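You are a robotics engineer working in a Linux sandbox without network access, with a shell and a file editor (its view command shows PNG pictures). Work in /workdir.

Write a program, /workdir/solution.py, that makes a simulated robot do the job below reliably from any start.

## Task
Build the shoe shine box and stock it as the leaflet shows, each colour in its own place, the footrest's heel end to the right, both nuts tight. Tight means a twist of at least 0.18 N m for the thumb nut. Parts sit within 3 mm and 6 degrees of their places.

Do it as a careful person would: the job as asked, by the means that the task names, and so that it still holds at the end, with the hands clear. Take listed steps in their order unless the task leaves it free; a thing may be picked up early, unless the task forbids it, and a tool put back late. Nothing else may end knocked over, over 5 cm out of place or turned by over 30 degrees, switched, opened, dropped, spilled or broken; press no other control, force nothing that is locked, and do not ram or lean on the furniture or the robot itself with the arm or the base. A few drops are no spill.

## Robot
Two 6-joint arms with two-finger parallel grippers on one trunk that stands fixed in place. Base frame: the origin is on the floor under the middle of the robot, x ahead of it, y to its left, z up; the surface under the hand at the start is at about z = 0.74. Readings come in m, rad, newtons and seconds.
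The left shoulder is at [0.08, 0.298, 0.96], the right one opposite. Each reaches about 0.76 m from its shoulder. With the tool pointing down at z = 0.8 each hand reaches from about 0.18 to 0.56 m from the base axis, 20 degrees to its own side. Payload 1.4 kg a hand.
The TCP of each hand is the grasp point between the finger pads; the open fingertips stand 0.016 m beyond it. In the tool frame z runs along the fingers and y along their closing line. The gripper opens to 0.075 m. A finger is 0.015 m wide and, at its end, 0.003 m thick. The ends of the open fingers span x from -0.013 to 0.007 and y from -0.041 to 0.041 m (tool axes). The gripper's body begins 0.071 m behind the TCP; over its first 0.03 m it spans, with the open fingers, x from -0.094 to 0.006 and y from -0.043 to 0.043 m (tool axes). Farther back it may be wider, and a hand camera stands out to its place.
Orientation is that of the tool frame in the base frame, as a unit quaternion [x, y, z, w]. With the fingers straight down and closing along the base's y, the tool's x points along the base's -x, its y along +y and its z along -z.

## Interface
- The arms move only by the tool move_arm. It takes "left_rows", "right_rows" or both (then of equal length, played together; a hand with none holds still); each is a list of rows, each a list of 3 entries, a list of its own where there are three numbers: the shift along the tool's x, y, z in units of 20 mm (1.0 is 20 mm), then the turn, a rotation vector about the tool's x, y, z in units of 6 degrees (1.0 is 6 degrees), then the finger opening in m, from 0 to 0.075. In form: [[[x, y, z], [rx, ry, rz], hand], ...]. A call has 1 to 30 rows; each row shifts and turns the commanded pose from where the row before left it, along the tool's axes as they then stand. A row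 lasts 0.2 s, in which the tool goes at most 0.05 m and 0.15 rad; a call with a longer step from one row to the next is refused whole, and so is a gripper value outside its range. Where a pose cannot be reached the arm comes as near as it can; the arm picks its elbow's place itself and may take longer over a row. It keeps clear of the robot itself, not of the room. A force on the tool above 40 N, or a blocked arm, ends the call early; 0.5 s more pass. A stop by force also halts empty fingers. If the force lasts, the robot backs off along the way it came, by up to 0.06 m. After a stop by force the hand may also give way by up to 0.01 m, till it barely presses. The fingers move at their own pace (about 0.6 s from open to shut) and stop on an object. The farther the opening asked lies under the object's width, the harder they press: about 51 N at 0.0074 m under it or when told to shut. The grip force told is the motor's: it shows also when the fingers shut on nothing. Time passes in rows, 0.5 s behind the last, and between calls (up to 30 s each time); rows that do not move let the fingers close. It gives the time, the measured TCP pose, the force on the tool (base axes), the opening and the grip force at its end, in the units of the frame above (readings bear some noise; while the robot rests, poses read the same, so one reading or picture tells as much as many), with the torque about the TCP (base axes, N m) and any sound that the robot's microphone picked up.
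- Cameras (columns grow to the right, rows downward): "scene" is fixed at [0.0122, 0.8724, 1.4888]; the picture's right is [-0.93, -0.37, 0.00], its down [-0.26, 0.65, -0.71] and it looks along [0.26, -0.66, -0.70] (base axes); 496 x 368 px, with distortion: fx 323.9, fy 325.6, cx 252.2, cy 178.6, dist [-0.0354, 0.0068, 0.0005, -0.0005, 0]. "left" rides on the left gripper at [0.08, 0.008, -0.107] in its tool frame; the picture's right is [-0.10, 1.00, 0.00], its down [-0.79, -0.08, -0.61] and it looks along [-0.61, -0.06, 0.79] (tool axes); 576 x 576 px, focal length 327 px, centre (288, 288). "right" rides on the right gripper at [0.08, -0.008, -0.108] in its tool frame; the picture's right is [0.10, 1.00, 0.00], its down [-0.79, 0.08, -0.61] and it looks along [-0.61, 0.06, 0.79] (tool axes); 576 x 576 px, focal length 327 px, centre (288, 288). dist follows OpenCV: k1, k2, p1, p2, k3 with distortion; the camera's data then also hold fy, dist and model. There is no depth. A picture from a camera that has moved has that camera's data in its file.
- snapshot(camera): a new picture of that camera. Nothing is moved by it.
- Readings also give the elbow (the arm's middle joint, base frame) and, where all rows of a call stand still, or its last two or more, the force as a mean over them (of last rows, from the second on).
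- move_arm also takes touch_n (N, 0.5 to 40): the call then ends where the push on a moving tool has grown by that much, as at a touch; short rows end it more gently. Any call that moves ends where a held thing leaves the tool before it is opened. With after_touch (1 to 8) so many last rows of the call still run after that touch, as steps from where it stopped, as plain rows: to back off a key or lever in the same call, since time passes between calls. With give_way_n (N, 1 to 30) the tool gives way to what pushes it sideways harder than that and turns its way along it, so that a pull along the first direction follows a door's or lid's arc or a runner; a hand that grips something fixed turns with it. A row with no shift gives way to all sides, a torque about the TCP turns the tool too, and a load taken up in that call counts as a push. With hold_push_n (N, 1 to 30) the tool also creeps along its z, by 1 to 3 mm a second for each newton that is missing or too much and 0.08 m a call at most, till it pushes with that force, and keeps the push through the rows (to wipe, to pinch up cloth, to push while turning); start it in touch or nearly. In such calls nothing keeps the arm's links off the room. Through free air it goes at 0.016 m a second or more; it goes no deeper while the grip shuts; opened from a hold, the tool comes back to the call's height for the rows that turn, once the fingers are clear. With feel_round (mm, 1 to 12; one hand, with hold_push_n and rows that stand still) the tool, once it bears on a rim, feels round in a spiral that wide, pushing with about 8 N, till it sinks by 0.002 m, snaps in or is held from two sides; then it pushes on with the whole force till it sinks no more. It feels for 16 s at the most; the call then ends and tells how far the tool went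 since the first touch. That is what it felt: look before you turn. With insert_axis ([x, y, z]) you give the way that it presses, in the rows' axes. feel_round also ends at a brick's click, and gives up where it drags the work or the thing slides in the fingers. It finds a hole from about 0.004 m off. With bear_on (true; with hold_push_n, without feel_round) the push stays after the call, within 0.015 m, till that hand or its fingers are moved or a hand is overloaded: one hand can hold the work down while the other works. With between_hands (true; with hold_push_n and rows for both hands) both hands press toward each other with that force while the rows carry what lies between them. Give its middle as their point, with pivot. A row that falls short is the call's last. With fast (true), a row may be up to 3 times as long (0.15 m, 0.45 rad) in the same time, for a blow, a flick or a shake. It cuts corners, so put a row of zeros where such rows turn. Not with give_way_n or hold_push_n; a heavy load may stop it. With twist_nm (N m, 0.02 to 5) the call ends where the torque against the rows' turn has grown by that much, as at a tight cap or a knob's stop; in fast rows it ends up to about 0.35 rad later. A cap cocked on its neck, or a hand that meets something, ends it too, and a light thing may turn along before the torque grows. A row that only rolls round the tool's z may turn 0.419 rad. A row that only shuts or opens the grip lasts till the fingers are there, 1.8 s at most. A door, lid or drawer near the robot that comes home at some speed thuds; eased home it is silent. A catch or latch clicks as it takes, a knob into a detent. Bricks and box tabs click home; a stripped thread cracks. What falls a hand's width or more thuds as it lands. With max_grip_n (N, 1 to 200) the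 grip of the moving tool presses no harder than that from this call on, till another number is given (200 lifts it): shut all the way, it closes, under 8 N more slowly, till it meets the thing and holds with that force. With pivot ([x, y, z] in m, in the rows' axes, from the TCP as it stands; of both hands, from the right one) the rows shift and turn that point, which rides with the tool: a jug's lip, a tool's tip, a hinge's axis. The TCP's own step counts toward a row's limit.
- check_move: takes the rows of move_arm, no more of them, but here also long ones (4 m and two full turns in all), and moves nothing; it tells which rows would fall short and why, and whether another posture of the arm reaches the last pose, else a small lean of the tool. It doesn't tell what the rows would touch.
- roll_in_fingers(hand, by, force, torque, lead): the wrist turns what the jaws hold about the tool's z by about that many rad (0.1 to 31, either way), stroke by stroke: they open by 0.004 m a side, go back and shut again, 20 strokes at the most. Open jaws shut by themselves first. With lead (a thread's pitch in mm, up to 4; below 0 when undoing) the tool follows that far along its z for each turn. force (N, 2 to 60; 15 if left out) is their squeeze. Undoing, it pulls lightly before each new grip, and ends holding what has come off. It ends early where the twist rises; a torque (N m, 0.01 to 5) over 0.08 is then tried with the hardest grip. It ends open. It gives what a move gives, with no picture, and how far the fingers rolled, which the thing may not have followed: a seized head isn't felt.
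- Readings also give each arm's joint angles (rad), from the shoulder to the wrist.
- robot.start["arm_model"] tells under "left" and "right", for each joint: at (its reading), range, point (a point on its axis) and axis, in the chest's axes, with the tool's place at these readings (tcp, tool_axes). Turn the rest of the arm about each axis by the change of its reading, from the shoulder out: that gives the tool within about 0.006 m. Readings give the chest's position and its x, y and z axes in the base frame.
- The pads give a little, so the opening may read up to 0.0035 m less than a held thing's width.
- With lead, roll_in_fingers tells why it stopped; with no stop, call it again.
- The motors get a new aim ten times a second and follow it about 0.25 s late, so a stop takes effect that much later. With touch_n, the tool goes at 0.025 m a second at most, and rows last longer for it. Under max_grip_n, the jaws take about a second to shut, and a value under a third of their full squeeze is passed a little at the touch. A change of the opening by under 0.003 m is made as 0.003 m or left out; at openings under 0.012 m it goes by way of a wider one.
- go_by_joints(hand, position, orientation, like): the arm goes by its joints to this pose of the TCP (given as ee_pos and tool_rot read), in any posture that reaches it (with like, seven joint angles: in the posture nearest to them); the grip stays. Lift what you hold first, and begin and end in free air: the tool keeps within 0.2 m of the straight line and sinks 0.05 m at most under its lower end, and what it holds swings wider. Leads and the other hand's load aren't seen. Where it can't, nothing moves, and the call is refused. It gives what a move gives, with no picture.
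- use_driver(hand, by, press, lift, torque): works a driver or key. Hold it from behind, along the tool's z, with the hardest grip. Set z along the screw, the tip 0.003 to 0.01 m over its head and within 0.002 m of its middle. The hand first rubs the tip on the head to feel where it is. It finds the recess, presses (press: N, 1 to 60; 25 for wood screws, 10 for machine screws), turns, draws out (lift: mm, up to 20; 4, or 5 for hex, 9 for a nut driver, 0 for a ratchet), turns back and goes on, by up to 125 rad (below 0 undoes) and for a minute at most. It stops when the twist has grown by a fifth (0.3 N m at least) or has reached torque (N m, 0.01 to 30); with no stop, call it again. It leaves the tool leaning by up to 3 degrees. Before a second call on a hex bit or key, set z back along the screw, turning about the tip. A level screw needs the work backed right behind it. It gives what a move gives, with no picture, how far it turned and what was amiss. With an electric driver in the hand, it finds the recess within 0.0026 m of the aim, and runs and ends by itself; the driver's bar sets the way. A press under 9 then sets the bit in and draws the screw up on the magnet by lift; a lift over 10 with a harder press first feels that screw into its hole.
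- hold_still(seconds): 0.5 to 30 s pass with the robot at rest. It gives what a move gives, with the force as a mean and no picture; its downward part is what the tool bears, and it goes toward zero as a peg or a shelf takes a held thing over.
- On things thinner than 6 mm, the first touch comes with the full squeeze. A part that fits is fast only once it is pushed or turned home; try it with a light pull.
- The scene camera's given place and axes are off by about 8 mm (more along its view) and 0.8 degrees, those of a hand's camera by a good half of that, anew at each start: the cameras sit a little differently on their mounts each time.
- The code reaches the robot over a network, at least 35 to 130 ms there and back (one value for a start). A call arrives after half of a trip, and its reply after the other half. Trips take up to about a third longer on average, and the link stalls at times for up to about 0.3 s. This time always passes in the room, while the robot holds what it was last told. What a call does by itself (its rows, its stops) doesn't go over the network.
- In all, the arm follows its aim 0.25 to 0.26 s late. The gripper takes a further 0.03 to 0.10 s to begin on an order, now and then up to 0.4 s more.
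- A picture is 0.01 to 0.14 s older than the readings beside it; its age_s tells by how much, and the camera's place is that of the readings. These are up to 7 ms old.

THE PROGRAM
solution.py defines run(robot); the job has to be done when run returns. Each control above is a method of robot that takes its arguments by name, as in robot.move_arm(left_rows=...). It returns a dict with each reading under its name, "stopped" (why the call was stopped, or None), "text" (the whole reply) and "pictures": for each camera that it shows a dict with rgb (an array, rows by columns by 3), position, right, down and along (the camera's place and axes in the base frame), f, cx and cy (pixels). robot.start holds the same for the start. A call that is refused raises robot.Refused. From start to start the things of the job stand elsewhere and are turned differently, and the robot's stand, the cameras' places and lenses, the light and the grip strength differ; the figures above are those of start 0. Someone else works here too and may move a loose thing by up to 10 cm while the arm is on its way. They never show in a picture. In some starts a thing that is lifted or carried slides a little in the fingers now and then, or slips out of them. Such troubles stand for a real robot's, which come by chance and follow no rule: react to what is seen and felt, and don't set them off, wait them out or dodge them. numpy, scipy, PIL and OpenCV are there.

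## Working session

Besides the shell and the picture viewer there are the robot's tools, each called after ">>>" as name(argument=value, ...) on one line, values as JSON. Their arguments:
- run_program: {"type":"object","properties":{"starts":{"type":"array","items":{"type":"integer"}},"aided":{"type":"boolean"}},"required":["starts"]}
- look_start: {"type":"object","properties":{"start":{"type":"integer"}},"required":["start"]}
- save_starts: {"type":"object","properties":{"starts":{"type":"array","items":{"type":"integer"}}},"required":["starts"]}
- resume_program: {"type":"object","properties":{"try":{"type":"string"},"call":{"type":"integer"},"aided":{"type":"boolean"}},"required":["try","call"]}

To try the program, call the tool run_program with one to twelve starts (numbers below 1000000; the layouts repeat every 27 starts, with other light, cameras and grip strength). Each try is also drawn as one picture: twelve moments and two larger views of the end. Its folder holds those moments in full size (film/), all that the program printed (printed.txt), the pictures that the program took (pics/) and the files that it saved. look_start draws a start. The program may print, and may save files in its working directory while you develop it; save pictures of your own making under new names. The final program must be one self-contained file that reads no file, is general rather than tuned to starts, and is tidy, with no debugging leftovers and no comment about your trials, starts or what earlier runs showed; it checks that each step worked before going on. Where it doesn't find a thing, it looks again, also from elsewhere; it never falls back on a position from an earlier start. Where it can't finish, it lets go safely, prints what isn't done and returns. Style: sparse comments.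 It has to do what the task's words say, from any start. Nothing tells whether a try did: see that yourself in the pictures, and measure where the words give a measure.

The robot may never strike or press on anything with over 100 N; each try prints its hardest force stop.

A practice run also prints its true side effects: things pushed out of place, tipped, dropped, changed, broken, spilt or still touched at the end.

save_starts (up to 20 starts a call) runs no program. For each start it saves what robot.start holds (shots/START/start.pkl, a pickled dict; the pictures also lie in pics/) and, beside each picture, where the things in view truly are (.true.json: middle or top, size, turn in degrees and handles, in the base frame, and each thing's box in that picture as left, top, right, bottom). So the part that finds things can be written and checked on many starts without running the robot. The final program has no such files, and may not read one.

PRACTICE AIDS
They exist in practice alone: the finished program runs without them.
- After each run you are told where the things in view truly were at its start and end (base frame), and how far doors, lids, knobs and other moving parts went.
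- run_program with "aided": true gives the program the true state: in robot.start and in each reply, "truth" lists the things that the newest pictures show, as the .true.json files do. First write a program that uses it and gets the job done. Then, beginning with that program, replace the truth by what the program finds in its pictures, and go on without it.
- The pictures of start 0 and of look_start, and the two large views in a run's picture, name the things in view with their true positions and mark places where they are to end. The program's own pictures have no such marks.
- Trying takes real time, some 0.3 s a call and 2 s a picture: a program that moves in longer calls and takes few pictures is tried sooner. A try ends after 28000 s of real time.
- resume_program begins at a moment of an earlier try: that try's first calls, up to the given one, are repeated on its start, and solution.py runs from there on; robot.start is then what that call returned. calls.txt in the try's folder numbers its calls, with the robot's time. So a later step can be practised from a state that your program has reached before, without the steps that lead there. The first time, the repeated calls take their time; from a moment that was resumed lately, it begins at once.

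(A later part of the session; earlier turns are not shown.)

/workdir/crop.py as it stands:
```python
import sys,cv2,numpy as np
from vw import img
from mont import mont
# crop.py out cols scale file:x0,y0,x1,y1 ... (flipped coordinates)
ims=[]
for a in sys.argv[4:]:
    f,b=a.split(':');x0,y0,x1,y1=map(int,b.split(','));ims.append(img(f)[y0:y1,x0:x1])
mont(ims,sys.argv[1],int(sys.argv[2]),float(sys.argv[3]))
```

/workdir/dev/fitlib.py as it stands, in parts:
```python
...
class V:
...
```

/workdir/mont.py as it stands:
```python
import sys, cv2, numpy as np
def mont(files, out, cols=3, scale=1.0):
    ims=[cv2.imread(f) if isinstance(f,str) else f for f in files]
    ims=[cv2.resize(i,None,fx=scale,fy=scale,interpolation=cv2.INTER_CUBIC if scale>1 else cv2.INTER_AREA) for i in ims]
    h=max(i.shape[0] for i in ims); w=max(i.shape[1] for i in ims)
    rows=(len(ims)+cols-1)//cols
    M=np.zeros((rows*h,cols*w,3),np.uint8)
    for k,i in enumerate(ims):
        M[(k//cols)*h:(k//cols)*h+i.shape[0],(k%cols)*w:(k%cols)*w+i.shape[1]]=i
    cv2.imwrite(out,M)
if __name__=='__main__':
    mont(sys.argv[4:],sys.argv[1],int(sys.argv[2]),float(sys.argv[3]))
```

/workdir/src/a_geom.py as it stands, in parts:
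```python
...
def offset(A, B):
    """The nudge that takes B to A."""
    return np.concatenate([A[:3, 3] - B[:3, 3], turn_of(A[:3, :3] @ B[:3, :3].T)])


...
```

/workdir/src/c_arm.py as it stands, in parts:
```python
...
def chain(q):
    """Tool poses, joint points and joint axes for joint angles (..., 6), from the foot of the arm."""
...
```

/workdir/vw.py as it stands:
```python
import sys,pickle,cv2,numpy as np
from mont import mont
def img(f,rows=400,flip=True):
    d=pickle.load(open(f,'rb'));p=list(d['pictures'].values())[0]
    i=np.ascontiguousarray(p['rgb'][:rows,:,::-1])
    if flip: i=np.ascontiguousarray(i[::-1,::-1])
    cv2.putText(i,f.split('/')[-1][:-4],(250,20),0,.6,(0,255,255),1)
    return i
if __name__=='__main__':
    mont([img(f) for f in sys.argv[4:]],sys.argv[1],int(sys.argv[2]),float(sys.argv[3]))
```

>>> run_program(starts=[7], aided=true)

```text
start 7: the program ran to its end; ended at 498 s after 256 calls; force stops 0; side effects: none; picture: runs/009_start7/film.png
truly, at the start (base frame, m): shine box middle [0.506, -0.013, 0.76], turned -90.0 degrees; long divider middle [0.517, 0.439, 0.761], turned 176.0 degrees; short divider middle [0.439, 0.399, 0.761], turned -94.0 degrees; upright middle [0.54, 0.343, 0.814], turned -94.0 degrees; short divider middle [0.589, 0.39, 0.761], turned -94.0 degrees; upright middle [0.625, 0.337, 0.814], turned -94.0 degrees; footrest middle [0.486, 0.251, 0.767], turned 0.0 degrees; cream jar middle [0.302, -0.357, 0.767], turned 4.0 degrees; cream jar middle [0.34, -0.221, 0.767], turned -115.0 degrees; cream jar middle [0.303, -0.428, 0.767], turned -90.0 degrees; cream jar middle [0.327, -0.29, 0.767], turned -65.0 degrees; dauber middle [0.247, -0.362, 0.785], turned 80.0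 degrees; dauber middle [0.271, -0.23, 0.783], turned 122.0 degrees; shine brush middle [0.409, -0.34, 0.768], turned -10.0 degrees; shine brush middle [0.424, -0.253, 0.768], turned -10.0 degrees; lace box middle [0.516, -0.359, 0.776], turned -10.0 degrees
truly, at the end (base frame, m): shine box middle [0.506, -0.013, 0.76], turned -90.0 degrees; long divider middle [0.517, 0.439, 0.761], turned 176.0 degrees; short divider middle [0.439, 0.399, 0.761], turned -94.0 degrees; upright middle [0.54, 0.343, 0.814], turned -94.0 degrees; short divider middle [0.589, 0.39, 0.761], turned -94.0 degrees; upright middle [0.625, 0.337, 0.814], turned -94.0 degrees; footrest middle [0.486, 0.251, 0.767], turned 0.0 degrees; cream jar middle [0.302, -0.357, 0.767], turned 4.0 degrees; cream jar middle [0.34, -0.221, 0.767], turned -115.0 degrees; cream jar middle [0.303, -0.428, 0.767], turned -90.0 degrees; cream jar middle [0.327, -0.29, 0.767], turned -65.0 degrees; dauber middle [0.247, -0.362, 0.785], turned 80.0 degrees; dauber middle [0.271, -0.23, 0.783], turned 122.0 degrees; shine brush middle [0.409, -0.34, 0.768], turned -10.0 degrees; shine brush middle [0.394, -0.427, 0.768], turned -10.0 degrees; shine brush middle [0.424, -0.253, 0.768], turned -10.0 degrees
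1.1 [ -3.   11.  -11.9   3.4   2.2  -3. ]
2.2 [ 7.   9.  -9.9 -9.6 -5.2  9. ]
above None [331.3  47.3 795.3] [-0.4, 0.0, 0.7] [ -2.6 -12.4  -5.5   3.3  -1.8   4.4] 477.6
touch stopped in row 10 (left hand): the force on the tool changed by as much as was asked; the commanded pose now lies on the row's line, as far along as the tool got [331.6  45.8 756.4] [-0.2, -0.2, 2.3] [  -4.6 -141.8  -11.9  140.1   -3.8    4.4] 480.2
clock: 480.2
left_ee_pos: [0.3316, 0.0458, 0.7564]
left_tool_rot: [0.004, 1.0, -0.005, 0.004]
left_force: [-0.2, -0.2, 2.3]
left_torque: [0.02, 0.03, 0.02]
left_finger_gap: 0.0
left_finger_force: 40.6
left_joint angles: [0.677, 0.763, 0.0, 1.705, 0.66, 1.567, 0.668]
left_elbow: [0.2181, 0.1731, 1.15
rest None [331.7  45.7 756.3] [-0.1, 0.1, 2.5] [0. 0. 0. 0. 0. 0.] 481.0
up None [329.7  46.9 757.2] [0.4, -0.6, -1.2] [ -2.   16.3   4.9 -13.3  -0.    0. ] 481.9
up None [328.2  48.7 764.2] [-0.8, -0.4, -1.2] [ -0.   17.1  10.8 -10.9  -0.   -0. ] 482.9
up None [327.5  48.7 772.4] [-2.2, 0.0, -0.3] [-0.  18.3  7.7 -5.  -0.  -0. ] 483.9
up None [328.   49.5 780.2] [-0.4, -0.5, -2.0] [ 2.  16.9  9.5 -6.4 -0.  -0. ] 484.9
press 0.780 None [331.3  46.7 785.5] [1.0, -0.3, 0.4] [ -2.6 -12.1  -8.4   7.9  -1.8  -1.6] 489.1
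press 0.770 None [331.1  47.1 775.5] [-0.2, -0.8, 1.6] [ -2.6 -12.8  -5.7   5.9  -1.8  -1.6] 490.1
press 0.760 None [331.4  46.9 765.9] [-0.3, -1.5, 0.1] [ -2.6 -12.3  -7.6   9.3  -1.8  -1.6] 491.0
press 0.750 None [331.5  46.9 756.1] [1.3, -0.8, 1.7] [ -2.6 -14.8  -3.9   7.1  -1.8  -1.6] 492.0
press 0.740 None [331.4  46.8 755.3] [-1.5, 1.5, 5.3] [ -4.6 -37.1  -7.7  31.2  -1.8  -1.6] 493.0
press 0.730 None [331.4  46.6 754.5] [-2.0, 1.7, 11.1] [ -2.6 -59.1 -10.   58.6  -4.8  -1.6] 493.9
press 0.720 None [331.6  46.5 753.8] [-2.1, 1.1, 13.7] [ -1.6 -80.  -17.8  90.2  -8.8  -1.6] 494.9
free None [327.7  50.7 891.7] [0.0, 0.2, -1.9] [ 0.4 17.3 10.7 -8.6 -8.8  4.4] 498.1
```

```bash
cd /workdir; export OMP_NUM_THREADS=1 OPENBLAS_NUM_THREADS=1; python3 - <<'E'
import pickle,numpy as np
np.set_printoptions(precision=1,suppress=True,linewidth=200,floatmode='fixed',sign=' ')
L=pickle.load(open('runs/009_start7/log.pkl','rb'))
for h in('left','right'):
    print(h)
    for kind in('gj','go','step'):
        S=[(np.sign(q-q0),(q-c)*1e3,np.abs(q-q0)) for hh,k,q0,c,q in L if hh==h and k==kind]
        s=np.array([x[0] for x in S]);e=np.array([x[1] for x in S]);m=np.array([x[2] for x in S])>.003
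        print(kind,'+',np.array([e[(s[:,j]>0)&m[:,j],j].mean() for j in range(6)]),np.array([e[(s[:,j]>0)&m[:,j],j].std() for j in range(6)]),'-',np.array([e[(s[:,j]<0)&m[:,j],j].mean() for j in range(6)]),np.array([e[(s[:,j]<0)&m[:,j],j].std() for j in range(6)]))
    e=np.array([(q-q0)*1e3 for hh,k,q0,c,q in L if hh==h and k=='still']);print('still',np.abs(e).max(0))
    for kind in('dith1','dith2'):
        e=np.array([(q-c)*1e3 for hh,k,q0,c,q in L if hh==h and k==kind]);print(kind,e.mean(0),e.std(0))
for hh,k,q0,c,q in L:
    if hh=='left' and k=='dith2': print(c,(q-c)*1e3)
E
python3 vw.py tmp/a.png 3 1 runs/009_start7/own_left{0,2,5}.pkl runs/009_start7/oth{0,1,2,3,4,5,6,7,8}.pkl
```

```text
left
gj + [  0.6 -14.1   nan -14.8  -6.8  -7.5] [ 4.0  4.8  nan  2.8  0.6  0.7] - [  4.6   nan  14.6   7.3   9.2   5.9] [  0.6   nan  11.1   0.0   1.7   0.0]
go + [ -4.2 -11.0  -8.7 -10.6  -8.1  -7.8] [ 0.7  4.0  5.6  0.0  2.4  0.6] - [  4.0  14.4  12.5   4.6  10.8   8.0] [ 1.6  2.1  1.3  6.0  1.7  3.4]
step + [ -4.8 -12.5  -3.3  -6.9  -7.0  -6.0] [ 2.0  5.6  5.7  5.0  1.6  1.8] - [  6.1  12.3  10.3   4.2   7.3   7.8] [ 1.5  1.6  9.6  3.5  3.0  2.4]
still [ 4.0  2.0  0.0  2.0  1.0  3.0]
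dith1 [ 0.3  2.2 -2.5  3.6  0.9  0.1] [ 1.8  2.7  7.4  3.1  1.7  2.2]
dith2 [ 0.4  1.7  3.8  1.0 -0.0  1.5] [ 1.0  3.5  5.2  3.2  1.7  2.8]
right
gj + [ -4.0 -12.2 -12.0 -11.7  -6.0  -8.7] [ 1.3  5.2  0.0  3.7  0.0  0.4] - [  nan  16.3  10.9   8.8  10.4   7.7] [ nan  0.0  3.6  1.1  2.2  0.5]
go + [-6.6 -5.9 -5.1 -6.9 -8.2 -4.6] [ 1.1  5.4  2.0  2.1  2.7  3.1] - [  5.3  11.5   5.9   8.5   4.6   5.6] [ 3.5  3.6  4.3  6.5  4.1  1.4]
step + [ -2.9 -10.2  -6.3 -10.1  -9.4  -6.0] [ 2.4  3.2  5.0  2.8  3.0  2.4] - [  5.2  11.8  12.4   5.4   6.7   7.4] [ 3.4  2.6  4.7  4.1  2.8  3.2]
still [ 2.0  4.0  1.0  2.0  2.0  4.0]
dith1 [ 0.5  1.8  2.7  0.9  0.1  0.1] [ 1.7  4.1  5.0  3.6  1.4  2.1]
dith2 [-0.3  2.0  0.8  1.4 -0.2  0.3] [ 3.0  3.6  5.0  3.0  2.0  3.1]
[-0.2  0.4  0.0  1.1 -0.4  1.6] [ 0.2  0.9  4.9  0.3  2.8  3.0]
[-0.2  0.4 -0.3  1.4  0.3 -1.3] [-1.2  0.9  7.4 -1.6 -0.6 -1.0]
[-0.3  0.1  0.3  1.0 -0.0 -0.9] [-0.4 -0.1  6.4 -1.4  0.9 -0.5]
[-0.1  0.8 -0.9  1.4  0.0  0.3] [ 1.7  0.6 -1.9  7.2 -1.1  2.4]
[-0.1  0.2  0.1  1.2 -0.1  0.1] [ 2.2  4.6 -1.3  1.5 -0.0  5.7]
[ 0.3  0.3  0.1  1.0  0.2 -0.3] [ 0.5  5.3  4.7  2.6  2.8  1.5]
[ 0.1  0.7 -0.7  1.4  0.4 -0.9] [ 1.0 -1.7  7.5  1.4 -2.4  2.9]
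[ 0.0  0.3 -0.1  1.3 -0.2  1.7] [-0.5 -5.4  7.9 -0.2 -2.3  0.8]
[-0.2  0.4 -0.2  1.1  0.0  0.2] [-0.1  5.6 -3.3  4.8  1.0 -4.0]
[ 0.2  0.6 -0.5  1.4 -0.4  1.2] [-0.4  1.0 12.7 -6.1  0.5 -2.0]
[-0.0  0.8 -0.6  1.2  0.2 -0.3] [ 1.3  0.3 -5.5  2.4 -1.6  5.1]
[-0.1  0.5 -0.2  1.1 -0.0 -0.3] [ 0.8  8.3  5.8  1.3 -0.5  3.5]<stdin>:9: RuntimeWarning: Mean of empty slice.
numpy/_core/_methods.py:144: RuntimeWarning: invalid value encountered in scalar divide
  ret = ret.dtype.type(ret / rcount)
numpy/_core/_methods.py:222: RuntimeWarning: Degrees of freedom <= 0 for slice
  ret = _var(a, axis=axis, dtype=dtype, out=out, ddof=ddof,
numpy/_core/_methods.py:180: RuntimeWarning: invalid value encountered in divide
  arrmean = um.true_divide(arrmean, div, out=arrmean,
numpy/_core/_methods.py:214: RuntimeWarning: invalid value encountered in scalar divide
  ret = ret.dtype.type(ret / rcount)
```

View /workdir/tmp/a.png

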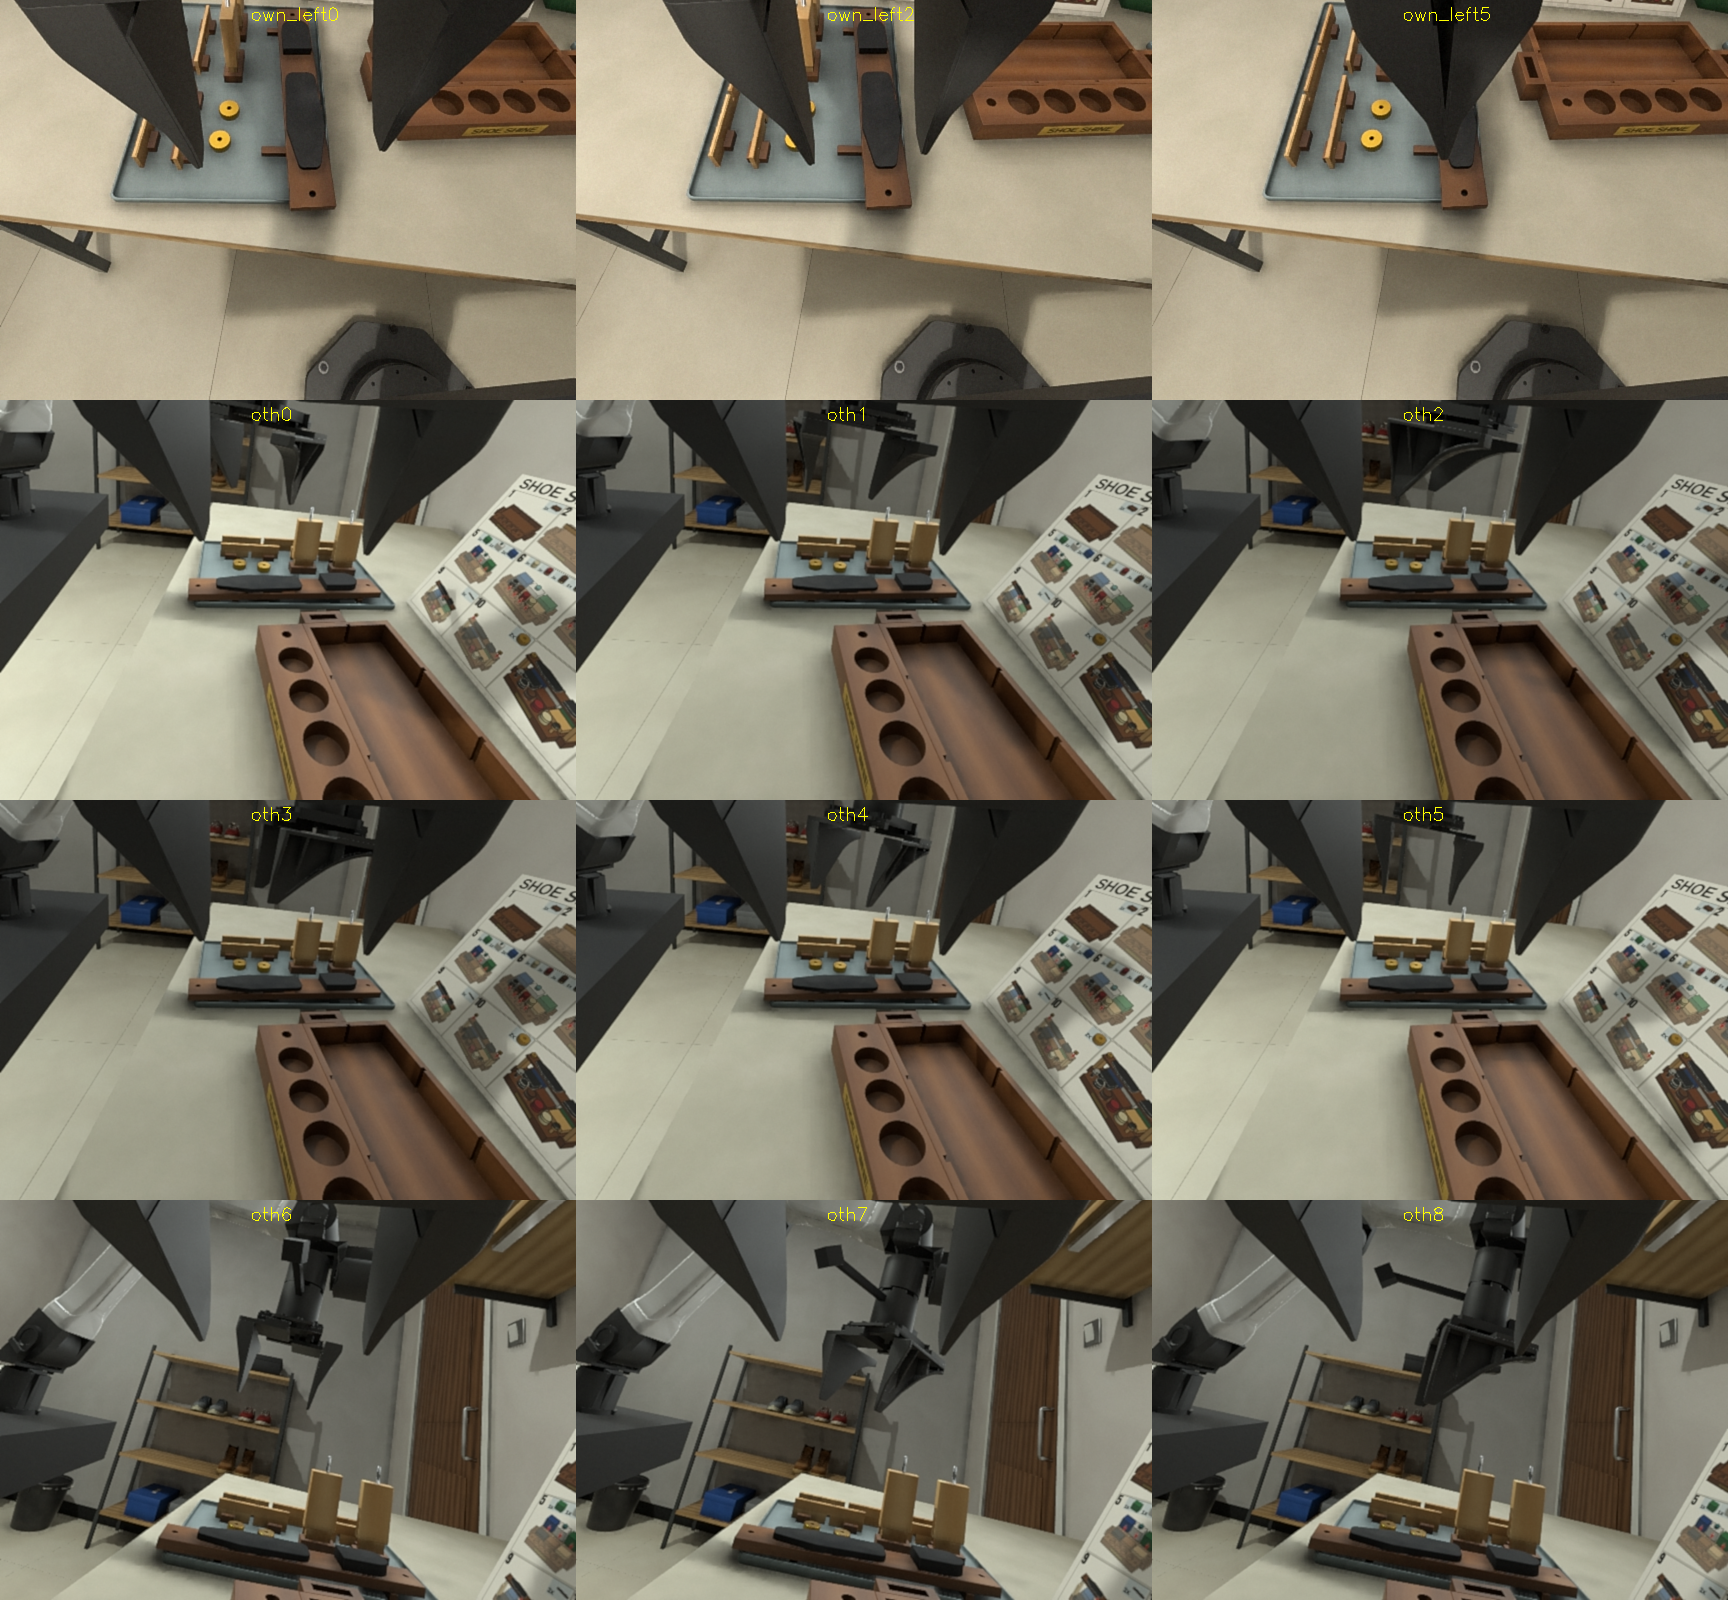

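```bash
cd /workdir; export OMP_NUM_THREADS=1 OPENBLAS_NUM_THREADS=1; cat > /tmp/t.py <<'E'
exec(open('/workdir/dev/fitlib.py').read());exec(open('src/c_arm.py').read())
np.set_printoptions(precision=1,suppress=True,linewidth=200,floatmode='fixed',sign=' ')
L=pickle.load(open('runs/009_start7/log.pkl','rb'))
for h in('left','right'):
    for kind in('dith1','dith2'):
        e=np.array([offset(chain(q)[0],chain(c)[0])*1e3 for hh,k,q0,c,q in L if hh==h and k==kind]);print(h,kind,e.mean(0),e.std(0))
for hh,k,q0,c,q in L:
    if hh=='left' and k=='still': print((q0-c)*1e3,(q-q0)*1e3)
for i in range(7):
    v=V(f'runs/009_start7/own_left{i}.pkl');print(v.d['left_joint angles'],v.d['left_ee_pos'],v.d['left_finger_gap'],v.read[:3,3]*1e3)
E
python3 /tmp/t.py; R=runs/009_start7; python3 crop.py tmp/a.png 4 2.6 $R/oth{0,1,2,3,4,5}.pkl:205,0,385,130 $R/oth{6,7,8,9,10,11}.pkl:215,0,395,220; python3 - <<'E'
import cv2,numpy as np
i=cv2.imread('/workdir/tmp/a.png');i=(255*(i/255.)**.6).astype(np.uint8);cv2.imwrite('/workdir/tmp/a.png',i)
E
```

```text
left dith1 [-0.4  0.3 -0.2  1.2  3.0  0.2] [ 0.9  0.5  2.0  2.0  5.8  2.5]
left dith2 [-1.2  0.2 -1.6  0.2  6.4 -1.0] [ 0.8  0.5  1.5  2.0  4.4  2.1]
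right dith1 [-0.7  0.2 -1.4  0.9  5.3  0.4] [ 1.0  0.7  1.2  1.4  4.5  2.7]
right dith2 [-0.6 -0.0 -1.0  0.6  4.2 -0.7] [ 0.6  0.9  1.7  1.9  4.4  2.3]
[  5.2 -10.1   0.9   7.3  10.8  -7.0] [-1.0  0.0  0.0  0.0 -1.0  3.0]
[ -3.2  -6.1  14.4 -10.6  -9.6  10.0] [ 0.0  0.0  0.0  0.0  0.0  0.0]
[ 1.6 11.9 -4.6  7.6  7.9 -8.5] [ 2.0  0.0  0.0  0.0  0.0  0.0]
[ -3.3 -16.4  28.1 -17.8  -6.1  -8.6] [ 0.0  0.0  0.0  2.0  0.0 -2.0]
[ -4.8  17.6 -17.3  15.5  11.0   5.7] [ 0.0  0.0  0.0  0.0  0.0  0.0]
[ -4.5  -8.7 -12.3   7.6  -4.2  11.5] [ 0.0 -2.0  0.0  0.0  0.0  0.0]
[  4.0 -20.7  22.5 -15.6  -7.4   5.9] [ 0.0  0.0  0.0  0.0  0.0  2.0]
[ 5.5 13.6 -8.1  2.8 11.7 -7.2] [-4.0  0.0  0.0  0.0  0.0 -2.0]
[  4.9 -12.4  11.7   3.8  -8.0  10.0] [ 0.0  0.0  0.0  0.0  0.0  0.0]
[  4.6  -9.0   6.7 -11.1   7.5  -7.0] [ 0.0  0.0  0.0  0.0  0.0  0.0]
[  5.3 -16.7  11.5  -4.6 -10.6   9.1] [ 0.0  0.0  0.0  0.0  0.0  0.0]
[ 2.8 14.3 -1.2 -0.7 12.5  1.5] [ 0.0  0.0  0.0  0.0  0.0  0.0]
[0.003, -0.054, 0.0, 1.801, 1.401, 1.573, 0.003] [0.2715, 0.2995, 0.9999] 0.0751 [  192.8   307.1  1107.8]
[0.003, -0.056, 0.0, 1.805, 1.401, 1.573, 0.005] [0.271, 0.2997, 0.9998] 0.0599 [  192.4   307.0  1107.7]
[0.003, -0.059, 0.0, 1.806, 1.401, 1.573, 0.005] [0.2705, 0.2993, 0.9997] 0.0451 [  192.0   307.1  1107.4]
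[0.003, -0.059, 0.0, 1.806, 1.401, 1.573, 0.003] [0.2705, 0.2994, 0.9996] 0.03 [  192.1   307.2  1107.4]
[0.003, -0.059, 0.0, 1.806, 1.401, 1.573, 0.003] [0.2705, 0.2994, 0.9996] 0.0151 [  192.1   307.2  1107.4]
[0.003, -0.059, 0.0, 1.806, 1.401, 1.573, 0.005] [0.2705, 0.2992, 0.9996] 0.0 [  192.1   307.0  1107.4]
[0.005, -0.059, 0.0, 1.806, 1.401, 1.573, 0.005] [0.2705, 0.2991, 0.9996] 0.0748 [  192.1   307.0  1107.4]
```

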